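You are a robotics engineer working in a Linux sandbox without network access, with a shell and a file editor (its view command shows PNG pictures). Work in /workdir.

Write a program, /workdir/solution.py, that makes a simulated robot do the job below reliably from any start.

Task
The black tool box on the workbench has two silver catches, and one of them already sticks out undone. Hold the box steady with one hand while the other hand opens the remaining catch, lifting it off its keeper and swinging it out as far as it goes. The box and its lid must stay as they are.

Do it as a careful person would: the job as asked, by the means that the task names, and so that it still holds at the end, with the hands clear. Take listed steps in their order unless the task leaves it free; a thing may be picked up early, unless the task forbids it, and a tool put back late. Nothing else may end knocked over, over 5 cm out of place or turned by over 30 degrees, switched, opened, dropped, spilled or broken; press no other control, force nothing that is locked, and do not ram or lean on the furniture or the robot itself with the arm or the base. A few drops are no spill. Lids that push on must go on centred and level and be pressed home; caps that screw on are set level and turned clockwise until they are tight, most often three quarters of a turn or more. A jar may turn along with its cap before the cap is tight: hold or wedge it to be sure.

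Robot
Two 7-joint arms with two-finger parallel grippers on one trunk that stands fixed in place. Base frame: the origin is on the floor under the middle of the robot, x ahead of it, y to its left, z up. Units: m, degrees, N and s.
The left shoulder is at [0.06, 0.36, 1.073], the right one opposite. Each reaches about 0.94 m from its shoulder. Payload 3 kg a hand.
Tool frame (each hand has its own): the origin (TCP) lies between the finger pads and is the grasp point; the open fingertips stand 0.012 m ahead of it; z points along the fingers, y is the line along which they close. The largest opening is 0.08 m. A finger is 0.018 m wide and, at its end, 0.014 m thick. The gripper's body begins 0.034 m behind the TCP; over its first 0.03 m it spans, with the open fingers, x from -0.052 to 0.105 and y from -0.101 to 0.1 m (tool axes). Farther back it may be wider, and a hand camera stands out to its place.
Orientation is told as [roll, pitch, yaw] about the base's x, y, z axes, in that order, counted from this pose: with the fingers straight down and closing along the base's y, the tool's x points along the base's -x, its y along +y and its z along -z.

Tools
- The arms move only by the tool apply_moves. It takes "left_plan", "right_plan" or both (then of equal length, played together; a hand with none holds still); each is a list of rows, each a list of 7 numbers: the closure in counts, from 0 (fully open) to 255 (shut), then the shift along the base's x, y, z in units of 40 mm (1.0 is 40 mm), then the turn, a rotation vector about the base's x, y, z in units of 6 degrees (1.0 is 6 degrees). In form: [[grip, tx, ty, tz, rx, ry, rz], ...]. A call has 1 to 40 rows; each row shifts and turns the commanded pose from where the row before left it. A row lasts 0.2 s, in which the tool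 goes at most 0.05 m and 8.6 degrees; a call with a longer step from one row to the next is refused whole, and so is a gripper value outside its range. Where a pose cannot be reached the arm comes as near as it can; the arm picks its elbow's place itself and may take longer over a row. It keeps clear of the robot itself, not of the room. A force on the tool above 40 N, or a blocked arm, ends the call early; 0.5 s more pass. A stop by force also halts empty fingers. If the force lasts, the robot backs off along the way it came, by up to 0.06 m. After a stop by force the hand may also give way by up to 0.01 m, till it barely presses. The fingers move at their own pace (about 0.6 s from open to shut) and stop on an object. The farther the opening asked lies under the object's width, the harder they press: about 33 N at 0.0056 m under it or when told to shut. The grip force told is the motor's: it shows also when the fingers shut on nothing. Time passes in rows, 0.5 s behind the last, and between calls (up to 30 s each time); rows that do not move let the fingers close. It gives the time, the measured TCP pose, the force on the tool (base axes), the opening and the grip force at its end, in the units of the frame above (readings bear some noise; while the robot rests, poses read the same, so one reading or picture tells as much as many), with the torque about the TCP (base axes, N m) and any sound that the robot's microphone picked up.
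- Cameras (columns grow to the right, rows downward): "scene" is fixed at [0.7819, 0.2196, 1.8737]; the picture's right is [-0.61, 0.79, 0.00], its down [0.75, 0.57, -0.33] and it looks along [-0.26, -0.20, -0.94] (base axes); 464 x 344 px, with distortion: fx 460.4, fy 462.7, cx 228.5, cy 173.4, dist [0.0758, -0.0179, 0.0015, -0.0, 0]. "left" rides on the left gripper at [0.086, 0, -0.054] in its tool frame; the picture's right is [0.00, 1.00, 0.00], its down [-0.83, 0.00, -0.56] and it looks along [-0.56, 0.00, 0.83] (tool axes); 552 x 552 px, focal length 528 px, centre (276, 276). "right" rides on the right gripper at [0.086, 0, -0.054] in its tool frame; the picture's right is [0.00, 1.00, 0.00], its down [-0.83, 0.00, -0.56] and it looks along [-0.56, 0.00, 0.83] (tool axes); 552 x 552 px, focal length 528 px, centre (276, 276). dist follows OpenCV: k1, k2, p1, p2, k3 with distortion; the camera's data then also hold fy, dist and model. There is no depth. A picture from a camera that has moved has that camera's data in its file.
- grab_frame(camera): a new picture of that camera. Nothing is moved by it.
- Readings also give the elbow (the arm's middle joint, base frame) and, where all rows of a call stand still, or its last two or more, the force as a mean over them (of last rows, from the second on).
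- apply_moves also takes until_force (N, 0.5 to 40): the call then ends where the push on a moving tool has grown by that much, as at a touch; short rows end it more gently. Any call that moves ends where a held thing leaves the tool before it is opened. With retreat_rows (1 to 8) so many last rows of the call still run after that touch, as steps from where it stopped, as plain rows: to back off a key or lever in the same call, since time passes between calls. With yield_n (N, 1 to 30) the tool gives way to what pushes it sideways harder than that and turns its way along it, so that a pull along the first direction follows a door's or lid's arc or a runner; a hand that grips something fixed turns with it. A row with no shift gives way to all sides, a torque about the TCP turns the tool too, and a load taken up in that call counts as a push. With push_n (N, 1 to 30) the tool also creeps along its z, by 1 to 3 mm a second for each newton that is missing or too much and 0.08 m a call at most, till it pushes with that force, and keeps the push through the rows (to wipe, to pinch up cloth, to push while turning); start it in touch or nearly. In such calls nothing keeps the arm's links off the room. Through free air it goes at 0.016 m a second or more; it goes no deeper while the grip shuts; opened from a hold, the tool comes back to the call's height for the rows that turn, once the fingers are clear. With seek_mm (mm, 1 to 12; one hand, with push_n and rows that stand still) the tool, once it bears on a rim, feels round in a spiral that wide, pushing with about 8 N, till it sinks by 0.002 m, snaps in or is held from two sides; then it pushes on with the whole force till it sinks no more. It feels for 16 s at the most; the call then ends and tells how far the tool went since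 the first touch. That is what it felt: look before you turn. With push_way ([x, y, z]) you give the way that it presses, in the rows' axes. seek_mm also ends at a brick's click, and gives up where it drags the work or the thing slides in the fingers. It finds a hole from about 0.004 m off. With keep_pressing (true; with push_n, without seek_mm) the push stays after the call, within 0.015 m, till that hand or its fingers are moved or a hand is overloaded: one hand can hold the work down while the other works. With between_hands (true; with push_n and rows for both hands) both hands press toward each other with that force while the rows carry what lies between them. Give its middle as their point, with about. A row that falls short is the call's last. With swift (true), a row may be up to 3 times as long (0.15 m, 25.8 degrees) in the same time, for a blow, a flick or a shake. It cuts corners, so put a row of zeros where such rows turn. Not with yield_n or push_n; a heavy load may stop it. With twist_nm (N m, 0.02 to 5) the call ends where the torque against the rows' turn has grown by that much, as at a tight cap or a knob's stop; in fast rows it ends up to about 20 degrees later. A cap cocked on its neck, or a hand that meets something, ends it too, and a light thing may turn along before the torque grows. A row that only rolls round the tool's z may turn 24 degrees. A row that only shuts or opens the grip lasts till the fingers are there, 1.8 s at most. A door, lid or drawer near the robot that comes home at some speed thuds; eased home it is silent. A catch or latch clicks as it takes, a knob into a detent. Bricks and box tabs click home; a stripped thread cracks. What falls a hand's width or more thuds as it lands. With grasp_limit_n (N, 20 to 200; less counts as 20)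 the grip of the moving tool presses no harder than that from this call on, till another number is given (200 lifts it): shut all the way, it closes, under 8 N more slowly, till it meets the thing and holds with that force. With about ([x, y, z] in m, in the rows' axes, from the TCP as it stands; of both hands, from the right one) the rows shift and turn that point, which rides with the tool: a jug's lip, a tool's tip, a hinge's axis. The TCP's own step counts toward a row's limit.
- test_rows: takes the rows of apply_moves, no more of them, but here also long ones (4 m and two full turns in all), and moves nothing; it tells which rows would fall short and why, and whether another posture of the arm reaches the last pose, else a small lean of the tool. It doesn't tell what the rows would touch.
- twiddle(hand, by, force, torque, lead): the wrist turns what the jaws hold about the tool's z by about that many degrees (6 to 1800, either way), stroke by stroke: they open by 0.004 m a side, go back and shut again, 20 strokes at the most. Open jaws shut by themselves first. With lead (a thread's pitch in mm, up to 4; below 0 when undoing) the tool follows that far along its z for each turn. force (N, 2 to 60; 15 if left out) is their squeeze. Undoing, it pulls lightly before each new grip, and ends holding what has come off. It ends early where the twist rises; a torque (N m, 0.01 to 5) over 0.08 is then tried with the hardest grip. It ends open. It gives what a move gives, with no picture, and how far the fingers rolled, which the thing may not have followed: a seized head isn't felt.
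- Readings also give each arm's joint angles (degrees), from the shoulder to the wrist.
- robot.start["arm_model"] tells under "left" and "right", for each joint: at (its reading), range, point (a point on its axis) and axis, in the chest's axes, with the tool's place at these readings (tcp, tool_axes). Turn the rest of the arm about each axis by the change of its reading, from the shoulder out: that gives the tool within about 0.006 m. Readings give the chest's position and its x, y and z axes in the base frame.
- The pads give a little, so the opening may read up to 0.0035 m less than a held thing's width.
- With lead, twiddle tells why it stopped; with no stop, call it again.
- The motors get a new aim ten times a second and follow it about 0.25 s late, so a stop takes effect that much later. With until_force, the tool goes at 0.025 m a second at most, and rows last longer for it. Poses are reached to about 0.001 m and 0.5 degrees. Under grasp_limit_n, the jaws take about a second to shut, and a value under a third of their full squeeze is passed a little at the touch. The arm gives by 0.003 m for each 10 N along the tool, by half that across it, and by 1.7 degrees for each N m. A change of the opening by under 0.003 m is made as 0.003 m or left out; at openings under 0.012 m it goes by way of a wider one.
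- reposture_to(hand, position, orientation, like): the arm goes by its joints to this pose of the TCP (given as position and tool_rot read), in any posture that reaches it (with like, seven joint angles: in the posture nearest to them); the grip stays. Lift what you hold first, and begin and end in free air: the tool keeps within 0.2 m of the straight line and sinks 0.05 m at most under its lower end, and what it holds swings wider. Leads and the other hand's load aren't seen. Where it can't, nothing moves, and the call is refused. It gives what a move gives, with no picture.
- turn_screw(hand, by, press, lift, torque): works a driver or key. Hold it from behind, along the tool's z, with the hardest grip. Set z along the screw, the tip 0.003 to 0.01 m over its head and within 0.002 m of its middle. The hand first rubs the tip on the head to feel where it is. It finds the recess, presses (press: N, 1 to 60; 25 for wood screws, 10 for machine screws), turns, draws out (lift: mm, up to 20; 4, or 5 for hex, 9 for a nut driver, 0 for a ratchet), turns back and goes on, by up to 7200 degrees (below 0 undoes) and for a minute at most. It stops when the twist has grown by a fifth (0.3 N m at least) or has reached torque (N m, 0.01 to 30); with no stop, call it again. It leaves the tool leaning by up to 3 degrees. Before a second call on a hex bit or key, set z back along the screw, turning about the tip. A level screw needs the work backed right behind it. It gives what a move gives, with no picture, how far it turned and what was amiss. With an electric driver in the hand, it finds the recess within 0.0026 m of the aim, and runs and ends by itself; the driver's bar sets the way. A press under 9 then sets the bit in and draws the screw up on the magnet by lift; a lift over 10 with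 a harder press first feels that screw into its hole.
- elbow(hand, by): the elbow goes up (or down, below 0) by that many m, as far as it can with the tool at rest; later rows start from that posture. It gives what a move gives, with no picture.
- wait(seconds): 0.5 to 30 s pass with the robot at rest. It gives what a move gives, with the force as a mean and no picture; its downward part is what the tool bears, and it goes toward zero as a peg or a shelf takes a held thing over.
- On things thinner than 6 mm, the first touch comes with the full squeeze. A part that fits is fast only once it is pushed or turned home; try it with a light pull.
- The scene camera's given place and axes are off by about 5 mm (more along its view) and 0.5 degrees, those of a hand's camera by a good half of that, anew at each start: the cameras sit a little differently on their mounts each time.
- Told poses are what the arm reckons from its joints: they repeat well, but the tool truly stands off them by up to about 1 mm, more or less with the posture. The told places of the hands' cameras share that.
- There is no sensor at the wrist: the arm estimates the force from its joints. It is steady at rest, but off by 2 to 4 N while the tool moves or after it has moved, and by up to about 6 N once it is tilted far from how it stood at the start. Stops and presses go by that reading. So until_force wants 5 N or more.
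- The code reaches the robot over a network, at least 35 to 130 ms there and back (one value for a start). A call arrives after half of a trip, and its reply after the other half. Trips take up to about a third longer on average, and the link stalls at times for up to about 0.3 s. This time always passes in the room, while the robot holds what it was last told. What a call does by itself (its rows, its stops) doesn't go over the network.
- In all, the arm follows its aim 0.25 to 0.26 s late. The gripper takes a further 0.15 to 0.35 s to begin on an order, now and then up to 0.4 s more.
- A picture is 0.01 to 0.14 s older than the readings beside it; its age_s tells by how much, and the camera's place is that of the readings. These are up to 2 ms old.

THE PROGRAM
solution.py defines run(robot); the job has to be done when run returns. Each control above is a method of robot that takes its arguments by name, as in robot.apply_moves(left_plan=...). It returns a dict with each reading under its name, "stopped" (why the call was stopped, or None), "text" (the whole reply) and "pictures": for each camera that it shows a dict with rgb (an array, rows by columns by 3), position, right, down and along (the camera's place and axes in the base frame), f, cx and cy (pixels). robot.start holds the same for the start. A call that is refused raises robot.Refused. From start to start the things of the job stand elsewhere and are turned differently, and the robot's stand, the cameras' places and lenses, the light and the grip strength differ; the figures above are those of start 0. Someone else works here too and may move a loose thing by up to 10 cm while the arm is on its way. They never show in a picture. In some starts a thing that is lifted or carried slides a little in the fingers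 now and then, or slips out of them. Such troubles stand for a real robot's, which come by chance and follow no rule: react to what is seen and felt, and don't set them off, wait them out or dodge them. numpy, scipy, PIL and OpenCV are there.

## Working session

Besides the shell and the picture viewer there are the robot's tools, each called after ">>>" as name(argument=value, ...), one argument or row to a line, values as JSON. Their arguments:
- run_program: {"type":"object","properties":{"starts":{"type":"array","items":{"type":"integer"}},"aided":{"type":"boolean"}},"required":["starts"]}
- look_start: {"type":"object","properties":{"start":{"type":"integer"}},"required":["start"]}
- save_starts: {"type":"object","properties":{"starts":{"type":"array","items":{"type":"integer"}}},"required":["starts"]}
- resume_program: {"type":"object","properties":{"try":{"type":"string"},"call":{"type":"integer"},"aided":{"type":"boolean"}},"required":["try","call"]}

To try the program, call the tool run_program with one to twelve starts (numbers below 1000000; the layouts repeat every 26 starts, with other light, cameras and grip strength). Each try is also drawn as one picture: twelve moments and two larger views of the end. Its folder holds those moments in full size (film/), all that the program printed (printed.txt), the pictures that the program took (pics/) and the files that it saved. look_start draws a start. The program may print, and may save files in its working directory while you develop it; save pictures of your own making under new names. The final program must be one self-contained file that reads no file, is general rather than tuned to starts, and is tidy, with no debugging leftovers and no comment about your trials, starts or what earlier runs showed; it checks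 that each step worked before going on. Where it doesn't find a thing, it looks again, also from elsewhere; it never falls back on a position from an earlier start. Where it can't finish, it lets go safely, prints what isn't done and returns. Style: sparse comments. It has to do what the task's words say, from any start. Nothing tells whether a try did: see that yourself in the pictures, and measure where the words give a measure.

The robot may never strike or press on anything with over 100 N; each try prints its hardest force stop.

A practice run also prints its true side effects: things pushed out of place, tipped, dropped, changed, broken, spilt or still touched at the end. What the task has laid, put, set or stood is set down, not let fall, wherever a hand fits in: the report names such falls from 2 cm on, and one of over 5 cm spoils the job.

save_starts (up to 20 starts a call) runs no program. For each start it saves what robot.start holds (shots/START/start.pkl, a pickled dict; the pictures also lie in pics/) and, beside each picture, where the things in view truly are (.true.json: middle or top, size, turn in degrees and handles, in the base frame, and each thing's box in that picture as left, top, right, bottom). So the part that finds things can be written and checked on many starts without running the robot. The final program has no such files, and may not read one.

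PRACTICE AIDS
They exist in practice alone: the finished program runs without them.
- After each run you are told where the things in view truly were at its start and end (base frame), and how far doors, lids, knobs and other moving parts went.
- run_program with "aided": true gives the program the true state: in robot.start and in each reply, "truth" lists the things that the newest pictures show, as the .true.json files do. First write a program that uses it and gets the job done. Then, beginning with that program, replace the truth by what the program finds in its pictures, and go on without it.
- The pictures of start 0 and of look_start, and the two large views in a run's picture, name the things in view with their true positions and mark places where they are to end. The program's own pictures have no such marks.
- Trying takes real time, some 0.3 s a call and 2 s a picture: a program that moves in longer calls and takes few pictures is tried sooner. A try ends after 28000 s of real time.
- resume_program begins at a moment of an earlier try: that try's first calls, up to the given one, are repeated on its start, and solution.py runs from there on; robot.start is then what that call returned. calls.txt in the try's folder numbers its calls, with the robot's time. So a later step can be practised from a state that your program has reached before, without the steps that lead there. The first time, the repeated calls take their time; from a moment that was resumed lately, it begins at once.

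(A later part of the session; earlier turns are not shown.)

View /workdir/m_scene_0.png

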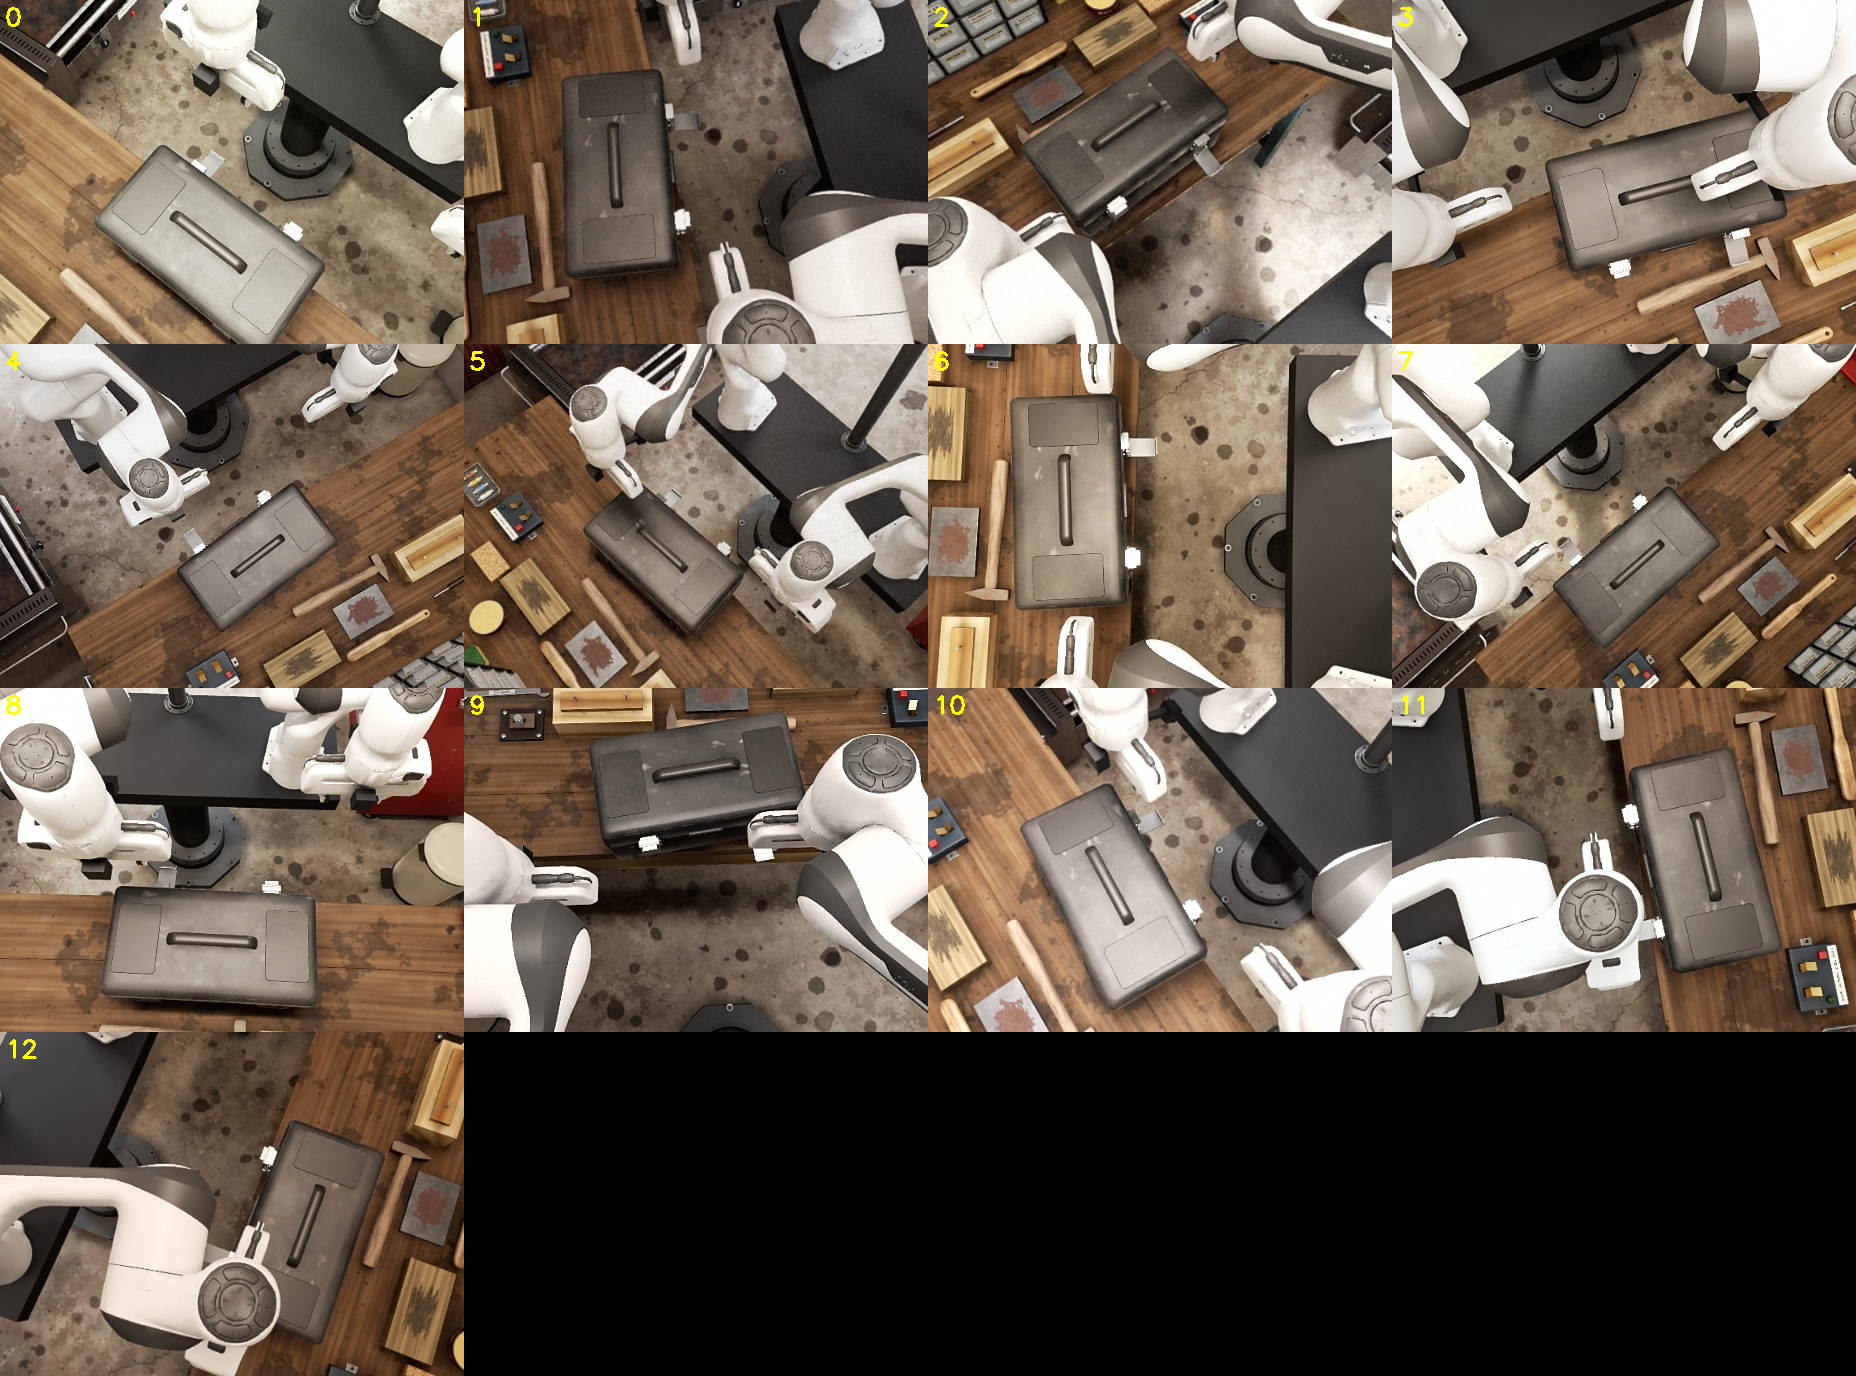

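View /workdir/m_scene_13.png

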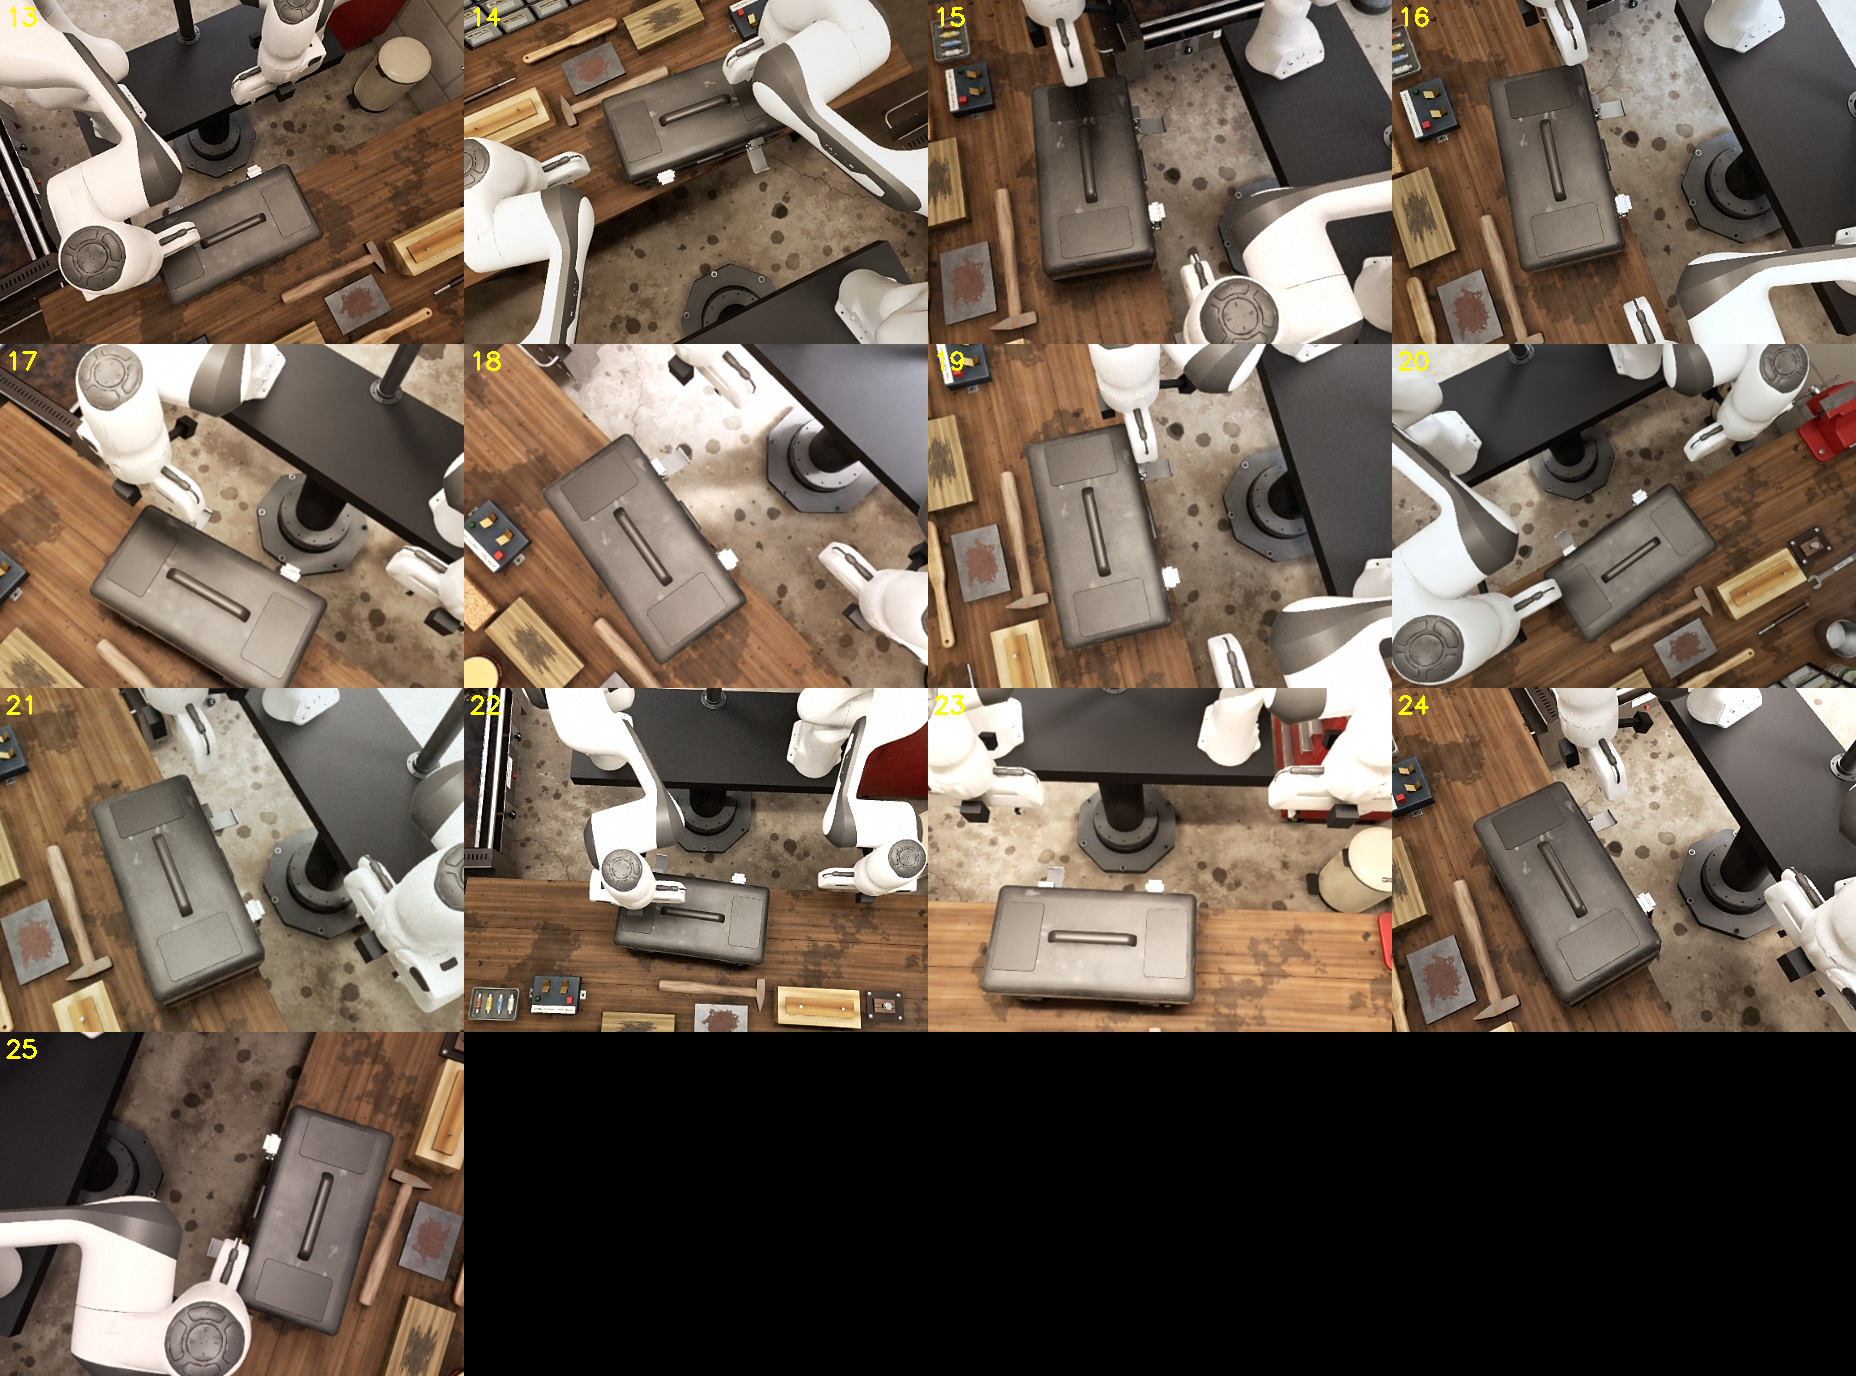

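View /workdir/m_right_0.png

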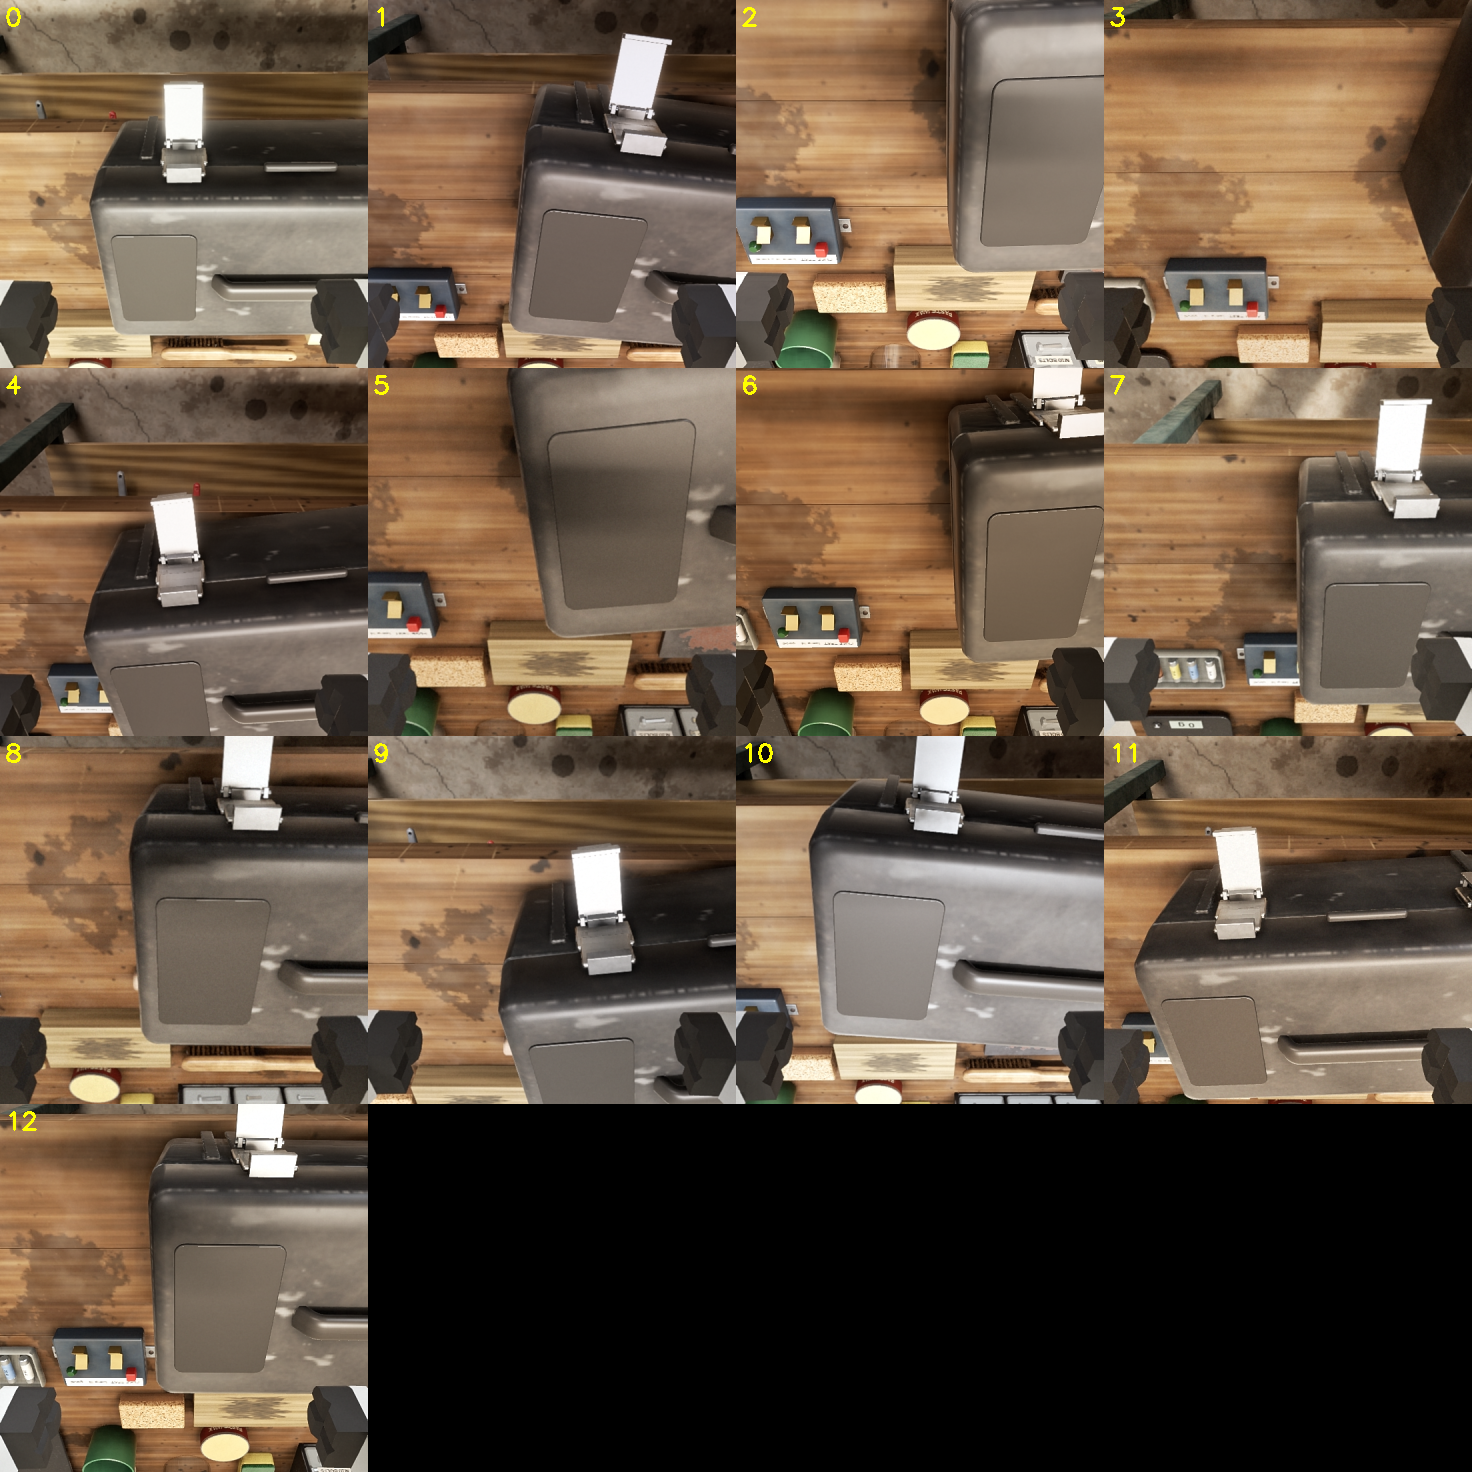

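View /workdir/m_left_0.png

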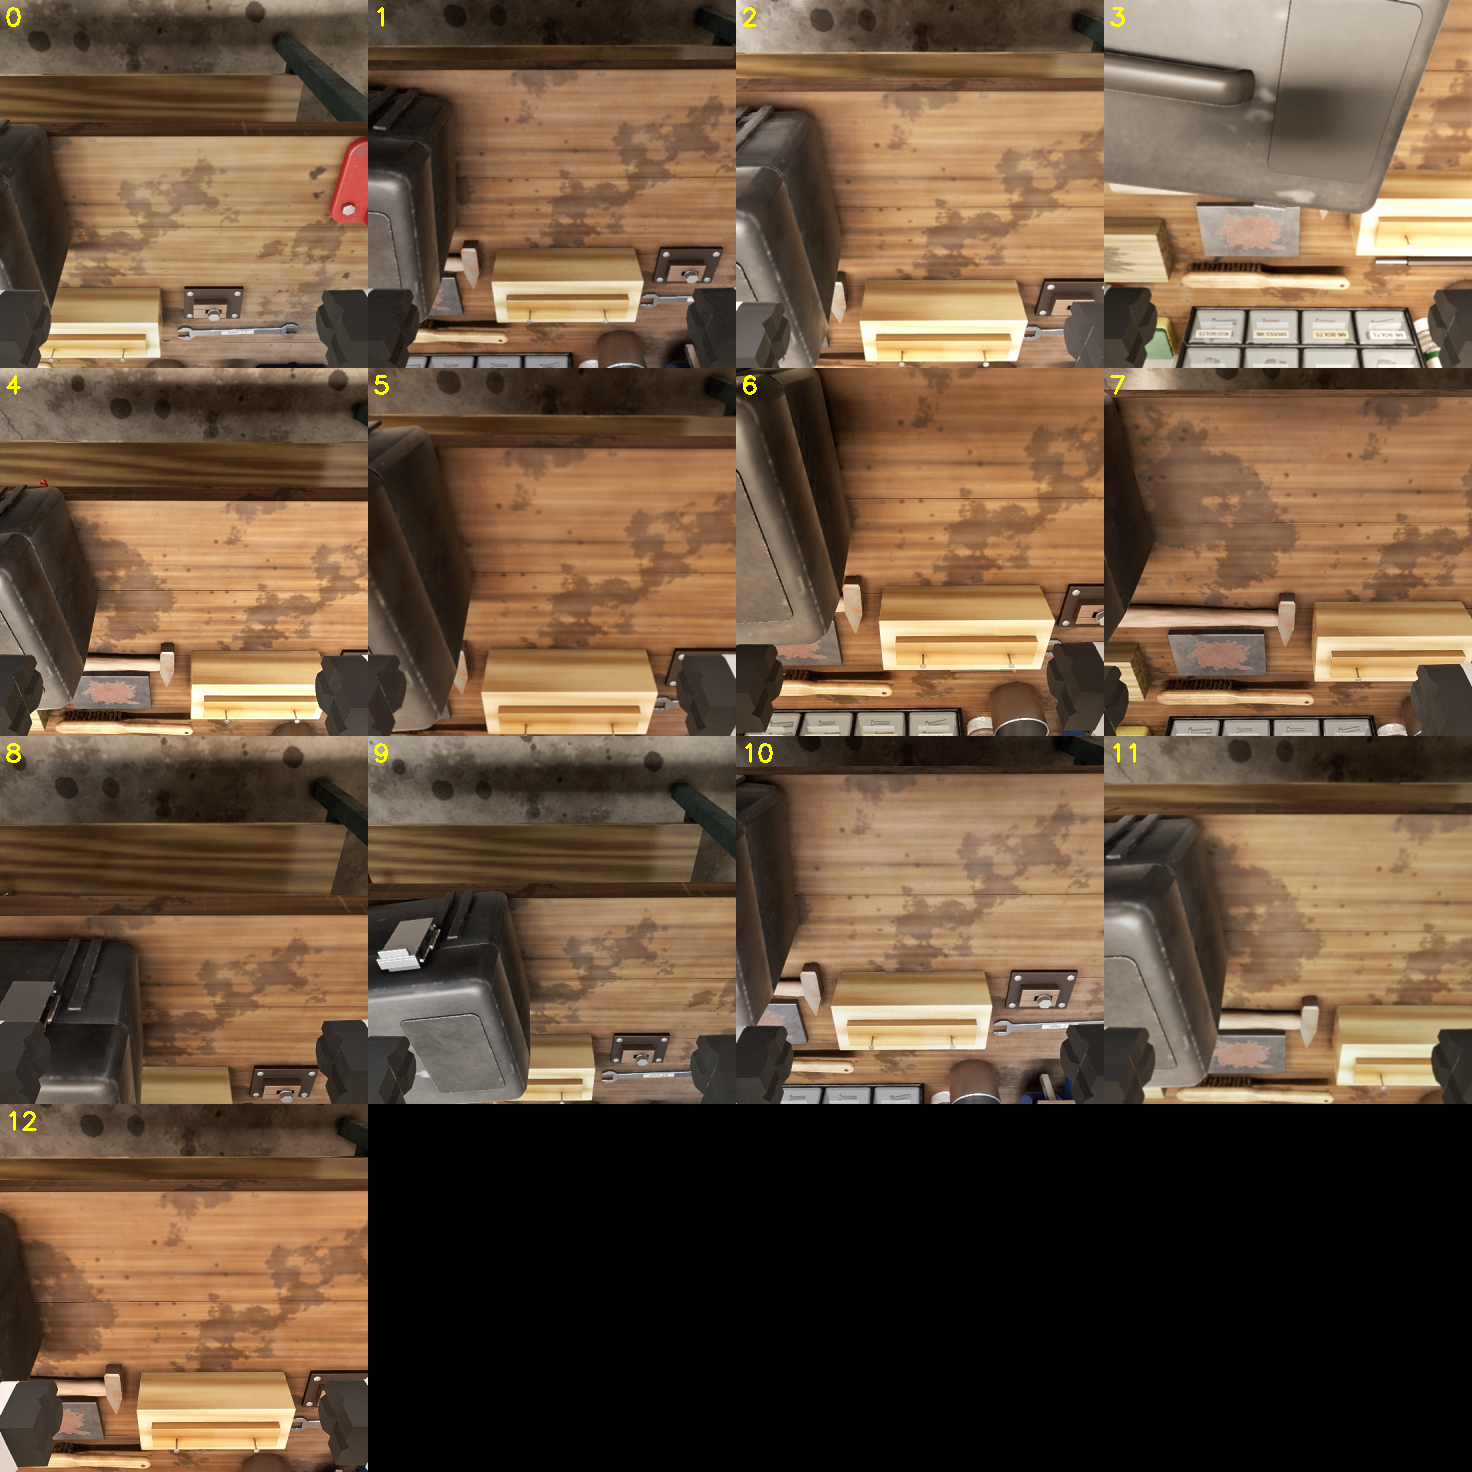

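```bash
cd /workdir; cat > lib_base.py <<'E'
import numpy as np, cv2, pickle
from scipy.spatial.transform import Rotation as Rot

R0 = np.diag([-1.0, 1.0, -1.0])
UP = np.array([0.0, 0.0, 1.0])
CAM_AT = np.array([0.086, 0.0, -0.054])
CAM_ALONG = np.array([-0.56, 0.0, 0.83]); CAM_ALONG/=np.linalg.norm(CAM_ALONG)

def unit(v):
    v=np.asarray(v,float); return v/np.linalg.norm(v)
def rot_of(rpy): return Rot.from_euler('xyz', rpy, degrees=True).as_matrix() @ R0
def rpy_of(R): return Rot.from_matrix(R @ R0.T).as_euler('xyz', degrees=True)
def turn(axis, deg): return Rot.from_rotvec(unit(axis)*np.radians(deg)).as_matrix()

class Rig:
    def __init__(s, robot):
        s.robot=robot; s.last=robot.start; s.grip={'left':0,'right':0}
    def pose(s,h): return np.array(s.last[h+'_position']), rot_of(s.last[h+'_tool_rot'])
    def rows(s,h,way,grip=None,step=0.04,deg=8.0):
        p,R=s.pose(h); g=s.grip[h] if grip is None else grip; rows=[]
        for q,Q in way:
            d=q-p; w=Rot.from_matrix(Q@R.T).as_rotvec(degrees=True)
            n=max(1,int(np.ceil(max(np.linalg.norm(d)/step,np.linalg.norm(w)/deg))))
            rows+=[[g,*(d/n/0.04),*(w/n/6)]]*n
            p,R=q,Q
        return [[float(x) for x in r] for r in rows]
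    def go(s,h,way,grip=None,step=0.04,deg=8.0,**kw):
        rows=s.rows(h,way,grip,step,deg)
        if grip is not None: s.grip[h]=grip
        for i in range(0,len(rows),40):
            s.last=s.robot.apply_moves(**{h+'_plan':rows[i:i+40]},**kw)
            if s.last['stopped']: print('stopped',s.last['stopped']); break
        p,R=s.pose(h)
        print(h,'err mm',np.round((p-way[-1][0])*1000,1),'deg',round(np.degrees(Rot.from_matrix(R@way[-1][1].T).magnitude()),1),'F',s.last[h+'_force'],'q',s.last[h+'_joint angles'])
        return s.last
    def pic(s,c):
        r=s.robot.grab_frame(camera=c)
        return r['pictures'][c]

def cam_pose(target, along, right, dist):
    along=unit(along); right=unit(right-along*(right@along))
    A=np.column_stack([along,right,np.cross(along,right)])
    B=np.column_stack([CAM_ALONG,[0,1,0],np.cross(CAM_ALONG,[0,1,0])])
    R=A@B.T
    return target-along*dist-R@CAM_AT, R
def truth_frame(tr):
    t={x['name']:x for x in tr}
    a=np.array(t['left tool box catch']['pivot']); b=np.array(t['right tool box catch']['pivot'])
    v=unit(a-b); u=np.cross(UP,v)
    return a,u,v
E
cat > ex1.py <<'E'
def run(robot):
    g=Rig(robot)
    print(robot.start.keys())
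    print(robot.start['truth'])
    tr=robot.start['truth']
    tr=tr['things'] if isinstance(tr,dict) else tr
    P,u,v=truth_frame(tr)
    print(P,u,v)
    out=[]
    tgt=P+UP*0.035
    def shot(h,name):
        p=g.pic(h); out.append((name,p))
    g.go('right',[(g.pose('right')[0]+np.array([0,-0.25,0.05]),R0)])
    for name,el,az,d in (('top',80,0,0.2),('a56',56,0,0.19),('a30',30,0,0.2),('a10',10,0,0.2),('s30',30,40,0.2),('s30b',35,70,0.2),('m30',40,-35,0.2)):
        hv=-(u*np.cos(np.radians(az))+v*np.sin(np.radians(az)))
        al=hv*np.cos(np.radians(el))-UP*np.sin(np.radians(el))
        q,Q=cam_pose(tgt,al,np.cross(UP,hv),d)
        print(name,q,rpy_of(Q))
        r=robot.test_rows(left_plan=g.rows('left',[(q,Q)]))
        print(r['text'])
        g.go('left',[(q,Q)])
        shot('left',name)
    print(g.last['text'])
    print(g.last.keys())
    pickle.dump(out,open('shots.pkl','wb'))
E
cat lib_base.py ex1.py > solution.py
```

```text
(no output)
```

>>> run_program(
  starts=[0],
  aided=true,
)

```text
start 0: the program ran to its end; ended at 17 s after 22 calls; force stops 0; side effects: none; picture: runs/003_start0/film.png
truly, at the start (base frame, m): tool box middle [0.68, 0.097, 0.921], turned -90.0 degrees; left tool box catch middle [0.56, 0.209, 0.987], turned to 0.0 degrees (shut 0.0, open 100.0); right tool box catch middle [0.536, -0.015, 0.945], turned to 100.0 degrees (shut 0.0, open 100.0); tool box lid middle [0.677, 0.097, 1.027], turned to -0.0 degrees (shut 0.0, open 105.0)
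truly, at the end (base frame, m): tool box middle [0.68, 0.097, 0.921], turned -90.0 degrees; left tool box catch middle [0.56, 0.209, 0.987], turned to 0.0 degrees (shut 0.0, open 100.0); tool box lid middle [0.677, 0.097, 1.027], turned to -0.0 degrees (shut 0.0, open 105.0); right tool box catch middle [0.536, -0.015, 0.945], turned to 100.0 degrees (shut 0.0, open 100.0); bench hammer middle [0.904, 0.02, 0.873], turned 88.0 degrees
truly, parts that move: left tool box catch turns from 0 (shut) to 100 (open) degrees: 0 at the start, 0 to 0 on the way, 0 at the end; right tool box catch turns from 0 (shut) to 100 (open) degrees: 100 at the start, 100 to 100 on the way, 100 at the end; tool box lid turns from 0 (shut) to 105 (open) degrees: -0 at the start, -0 to -0 on the way, -0 at the end; right started nail slides from 0 (shut) to 18 (open) mm: 0 at the start, 0 to 0 on the way, 0 at the end; left started nail slides from 0 (shut) to 18 (open) mm: 0 at the start, 0 to 0 on the way, 0 at the end
 deg 0.3 F [1.3, -0.5, -4.0] q [2.1, 14.6, 13.4, 92.6, 2.9, 96.2, 15.7]
a56 [0.54574629 0.209      1.09450589] [0.         0.00749242 0.        ]
every row is in reach
left err mm [ 0.5  0.5 -0.1] deg 0.4 F [0.0, -1.7, -1.6] q [2.5, -7.8, 14.2, 123.7, 2.2, 64.1, 15.3]
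a30 [0.49376183 0.209      1.08015184] [  0.         -25.99250758   0.        ]
every row is in reach
left err mm [-0.4  0.9  0. ] deg 0.4 F [1.2, -1.5, 1.5] q [3.2, -27.4, 17.7, 152.6, -1.1, 29.2, 21.7]
a10 [0.4676266  0.209      1.05006841] [  0.         -45.99250758   0.        ]
every row is in reach
left err mm [-0.4 -0.2  0. ] deg 0.4 F [1.5, -0.1, -1.9] q [-13.1, -34.5, 37.4, 168.9, -9.7, -3.3, 37.2]
s30 [0.51066235 0.2554338  1.08015184] [-3.18055468e-15 -2.59925076e+01 -4.00000000e+01]
every row is in reach
left err mm [-0.2  0.2  0.6] deg 0.4 F [0.9, -1.4, -1.6] q [40.3, -28.4, -29.9, 150.6, -2.3, 31.8, -27.8]
s30b [0.54404464 0.26932186 1.08610856] [  0.         -20.99250758 -70.        ]
every row is in reach
left err mm [-0.5 -0.4  0.1] deg 0.2 F [-1.0, -0.7, -2.6] q [54.4, -21.5, -46.2, 136.3, 4.2, 48.4, -63.7]
m30 [0.52040628 0.17707493 1.09134145] [  0.         -15.99250758  35.        ]
every row is in reach
left err mm [ 1.9 -0.7  0.3] deg 0.2 F [-0.2, 0.1, -2.0] q [25.9, -13.5, -0.3, 133.0, -17.4, 53.6, 70.1]
time_s: 16.9
left_position: [0.5223, 0.1764, 1.0916]
left_tool_rot: [-0.2, -16.0, 35.0]
left_force: [-0.2, 0.1, -2.0]
left_torque: [0.11, -0.21, -0.03]
left_finger_gap: 0.0801
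left_gripper_force: 0.0
left_joint angles: [25.9, -13.5, -0.3, 133.0, -17.4, 53.6, 70.1]
left_elbow: [0.066, 0.3581, 1.4]
right_position: [0.4845, -0.2649, 1.2708]
right_tool_rot: [0.0, 0.0, 0.1]
right_force: [-0.5, 0.6, 0.5]
right_torque: [0.13, -0.04, 0.19]
right_finger_gap: 0.0801
right_gripper_force: 0.0
right_joint angles: [21.5, -21.4, -7.0, 111.5, -2.5, 89.7, 14.9]
right_elbow: [0.0271, -0.3841, 1.3971]
left joints allow a turn about the tool's z of: [310.0, -50.0]
chest position: [0.0001, 0.0001, 1.073]
chest axes: [[1.0, 0.0, 0.0], [0.0, 1.0, 0.0], [0.0, 0.0, 1.0]]
dict_keys(['stopped', 'text', 'time_s', 'left_position', 'left_tool_rot', 'left_force', 'left_torque', 'left_finger_gap', 'left_gripper_force', 'left_joint angles', 'left_elbow', 'right_position', 'right_tool_rot', 'right_force', 'right_torque', 'right_finger_gap', 'right_gripper_force', 'right_joint angles', 'right_elbow', "left joints allow a turn about the tool's z of", 'chest position', 'chest axes', 'truth', 'pictures'])
```

```bash
cd /workdir; ls -R runs/003_start0 | head -60; head -c 2500 runs/003_start0/printed.txt; cat runs/003_start0/calls.txt | head -8; python3 -c "
import pickle,cv2,numpy as np
o=pickle.load(open('runs/003_start0/shots.pkl','rb'))
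ims=[p['rgb'][:,:,::-1] for n,p in o]
ims.append(ims[0]*0)
cv2.imwrite('m.png',np.vstack([np.hstack(ims[:4]),np.hstack(ims[4:8])]))
"
```

```text
runs/003_start0:
calls.txt
film
film.png
pics
printed.txt
shots.pkl
solution.py

runs/003_start0/film:
00_0s.png
01_0s.png
02_6s.png
03_6s.png
04_6s.png
05_11s.png
06_11s.png
07_17s.png
08_17s.png
09_17s.png
10_17s.png
11_17s.png

runs/003_start0/pics:
000_left.json
000_left.png
000_right.json
000_right.png
000_scene.json
000_scene.png
004_left.json
004_left.png
008_left.json
008_left.png
011_left.json
011_left.png
014_left.json
014_left.png
018_left.json
018_left.png
021_left.json
021_left.png
025_left.json
025_left.png
dict_keys(['stopped', 'text', 'time_s', 'left_position', 'left_tool_rot', 'left_force', 'left_torque', 'left_finger_gap', 'left_gripper_force', 'left_joint angles', 'left_elbow', 'right_position', 'right_tool_rot', 'right_force', 'right_torque', 'right_finger_gap', 'right_gripper_force', 'right_joint angles', 'right_elbow', 'chest position', 'chest axes', 'truth', 'pictures', 'arm_model'])
[{'name': 'tool box', 'centre': [0.68, 0.097, 0.921], 'size': [0.4, 0.208, 0.123], 'yaw': -90.0, 'tilt': 0, 'foot_top_z': [0.86, 0.983]}, {'name': 'left tool box catch', 'centre': [0.56, 0.209, 0.987], 'moves': 'turns', 'axis': [0.0, -1.0, 0.0], 'pivot': [0.566, 0.209, 0.956], 'now': 0.0, 'shut_open': [0.0, 100.0]}, {'name': 'right tool box catch', 'centre': [0.536, -0.015, 0.945], 'moves': 'turns', 'axis': [0.0, -1.0, 0.0], 'pivot': [0.566, -0.015, 0.956], 'now': 100.0, 'shut_open': [0.0, 100.0]}, {'name': 'tool box lid', 'centre': [0.677, 0.097, 1.027], 'handles': [[0.573, 0.097, 0.99]], 'moves': 'turns', 'axis': [0.0, 1.0, 0.0], 'pivot': [0.786, 0.097, 0.984], 'now': -0.0, 'shut_open': [0.0, 105.0]}]
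[0.566 0.209 0.956] [-1.  0.  0.] [0. 1. 0.]
right err mm [-0.6 -0.5 -0.8] deg 0.2 F [-0.2, 0.5, -0.9] q [21.5, -21.6, -7.1, 111.7, -2.4, 89.6, 14.8]
top [0.58786047 0.209      1.10364334] [ 0.         24.00749242  0.        ]
every row is in reach
left err mm [-0.2 -1.2 -0.7] deg 0.3 F [1.3, -0.5, -4.0] q [2.1, 14.6, 13.4, 92.6, 2.9, 96.2, 15.7]
a56 [0.54574629 0.209      1.09450589] [0.         0.00749242 0.        ]
every row is in reach
left err mm [ 0.5  0.5 -0.1] deg 0.4 F [0.0, -1.7, -1.6] q [2.5, -7.8, 14.2, 123.7, 2.2, 64.1, 15.3]
a30 [0.49376183 0.209      1.08015184] [  0.         -25.99250758   0.        ]
every row is in reach
left err mm [-0.4  0.9  0. ] deg 0.4 F [1.2, -1.5, 1.5] q [3.2, -27.4, 17.7, 152.6, -1.1, 29.2, 21.7]
a10 [0.4676266  0.209      1.05006841] [  0.         -45.99250758   0.        ]
every row is in reach
left err mm [-0.4 -0.2  0. ] deg 0.4 F [1.5, -0.1, -1.9] q [-13.1, -34.5, 37.4, 168.9, -9.7, -3.3, 37.2]
s30 [0.51066235 0.2554338  1.08015184] [-3.18055468e-15 -2.59925076e+01 -4.00000000e+01]
every row is in reach
left err mm [-0.2  0.2  0.6] deg 0.4 F [0.9, -1.4, -1.6] q [40.3, -28.4, -29.9, 150.6, -2.3, 31.8, -27.8]
s30b [0.54404464 0.26932186 1.08610856] [  0.         -20.99250758 -70.        ]
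every row is in reach
left err mm [-0.5 -0.4  0.1] deg 0.2 F [-1.0, -0.7, -2.6] q [54.4, -21.5, -46.2, 136.3, 4.2, 48.4, -63.7]
m30 [0.52041 2.0 s apply_moves
2 2.1 s test_rows
3 4.4 s apply_moves
4 4.5 s grab_frame
5 4.7 s test_rows
6 5.9 s apply_moves
7 6.0 s grab_frame
8 6.1 s test_rows
```

View /workdir/m.png

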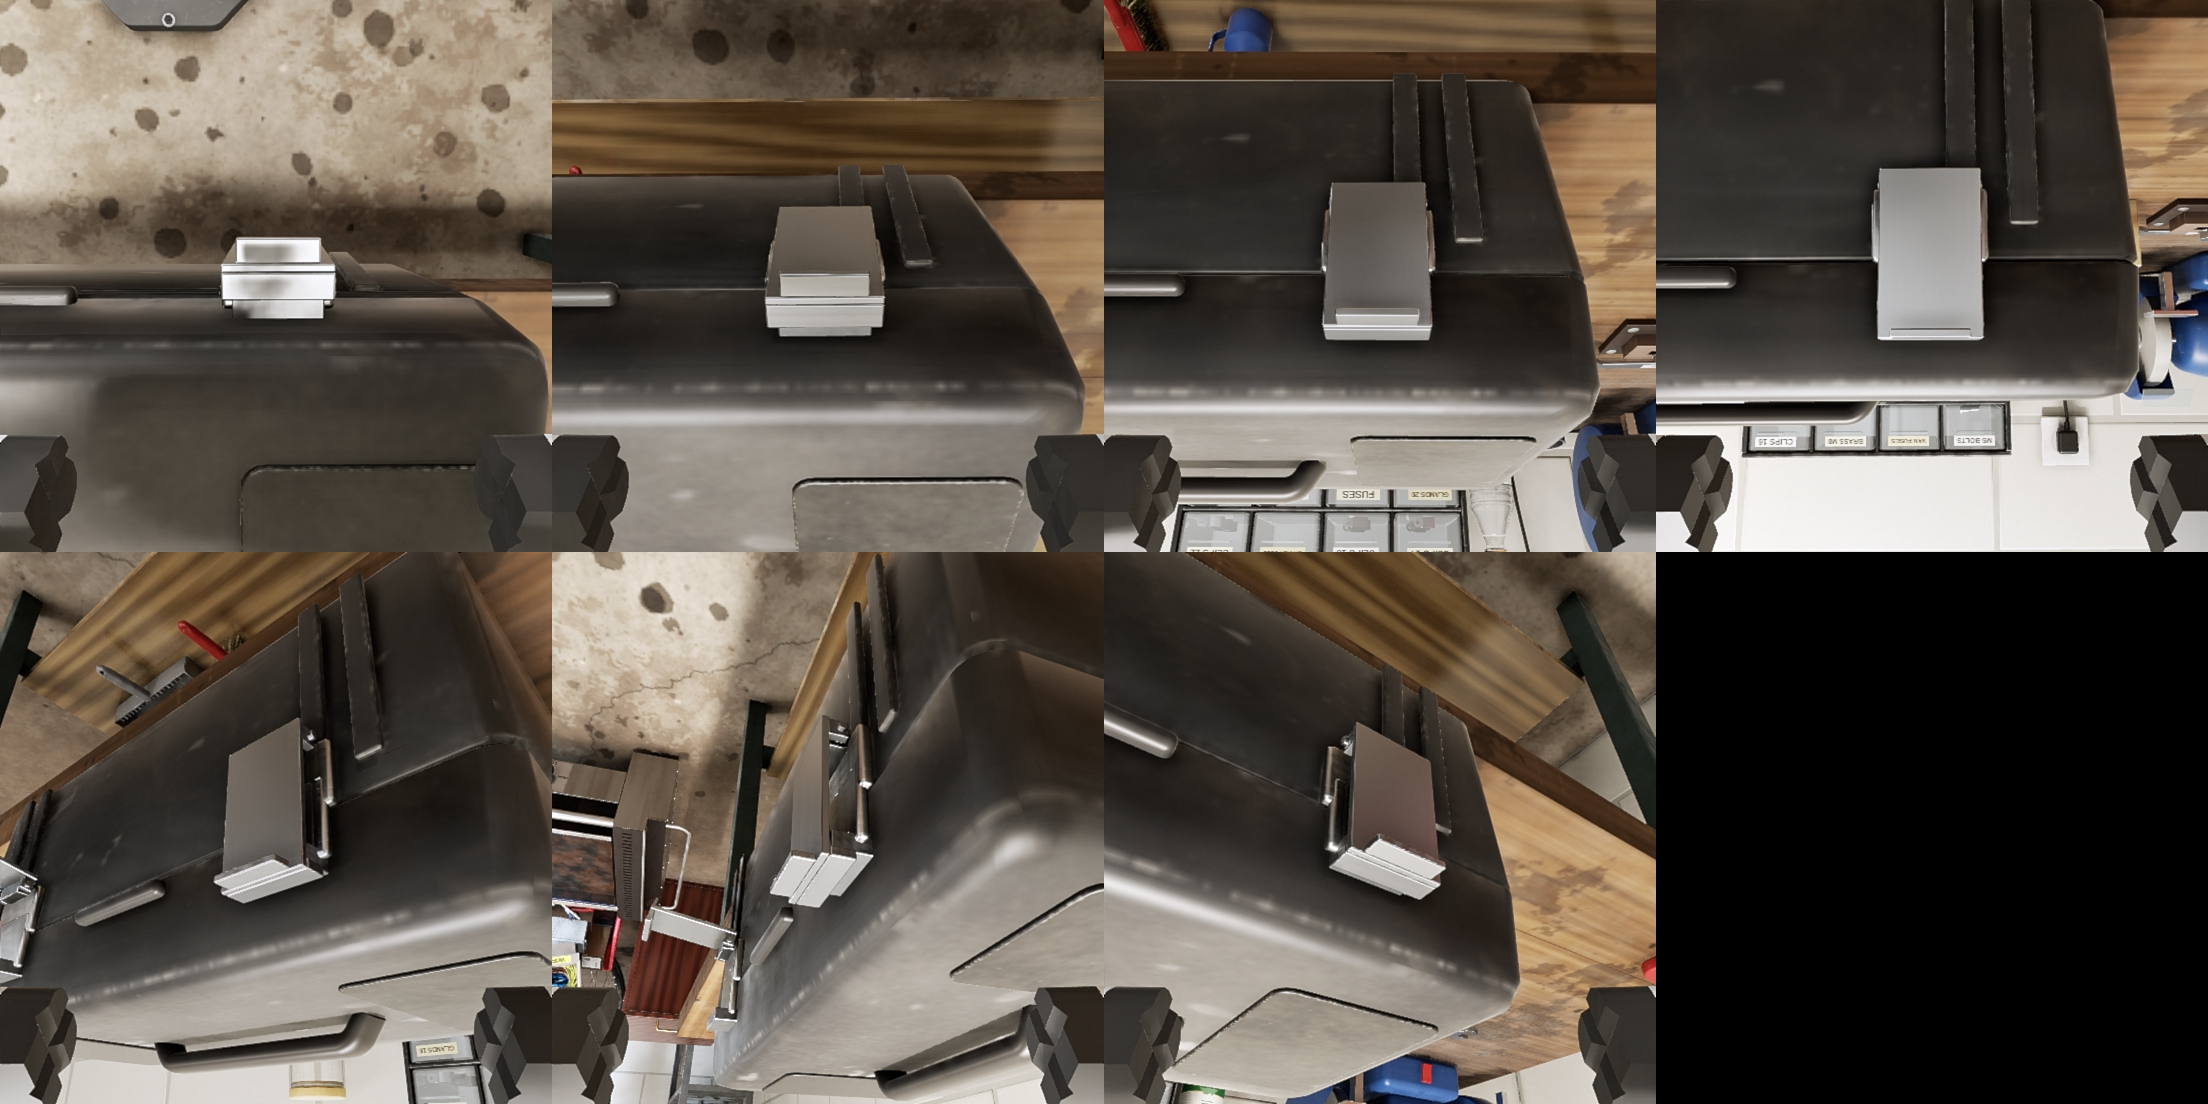

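```bash
cd /workdir; cat > crop.py <<'E'
import pickle,cv2,numpy as np
o=pickle.load(open('runs/003_start0/shots.pkl','rb'))
ims=[]
for n,p in o:
    if n=='a56': continue
    x0,y0=176,155
    if n=='top': y0=175
    c=p['rgb'][y0:y0+200,x0:x0+200,::-1]
    c=cv2.resize(c,None,fx=3,fy=3,interpolation=cv2.INTER_CUBIC)
    for k in range(0,200,20):
        cv2.putText(c,str(x0+k),(k*3,12),0,0.35,(0,255,255),1); cv2.line(c,(k*3+1,0),(k*3+1,5),(0,255,255))
        cv2.putText(c,str(y0+k),(6,k*3+5),0,0.35,(0,255,255),1); cv2.line(c,(0,k*3+1),(5,k*3+1),(0,255,255))
    ims.append(c)
cv2.imwrite('m.png',np.vstack([np.hstack(ims[:3]),np.hstack(ims[3:6])]))
E
python3 crop.py
```

```text
(no output)
```

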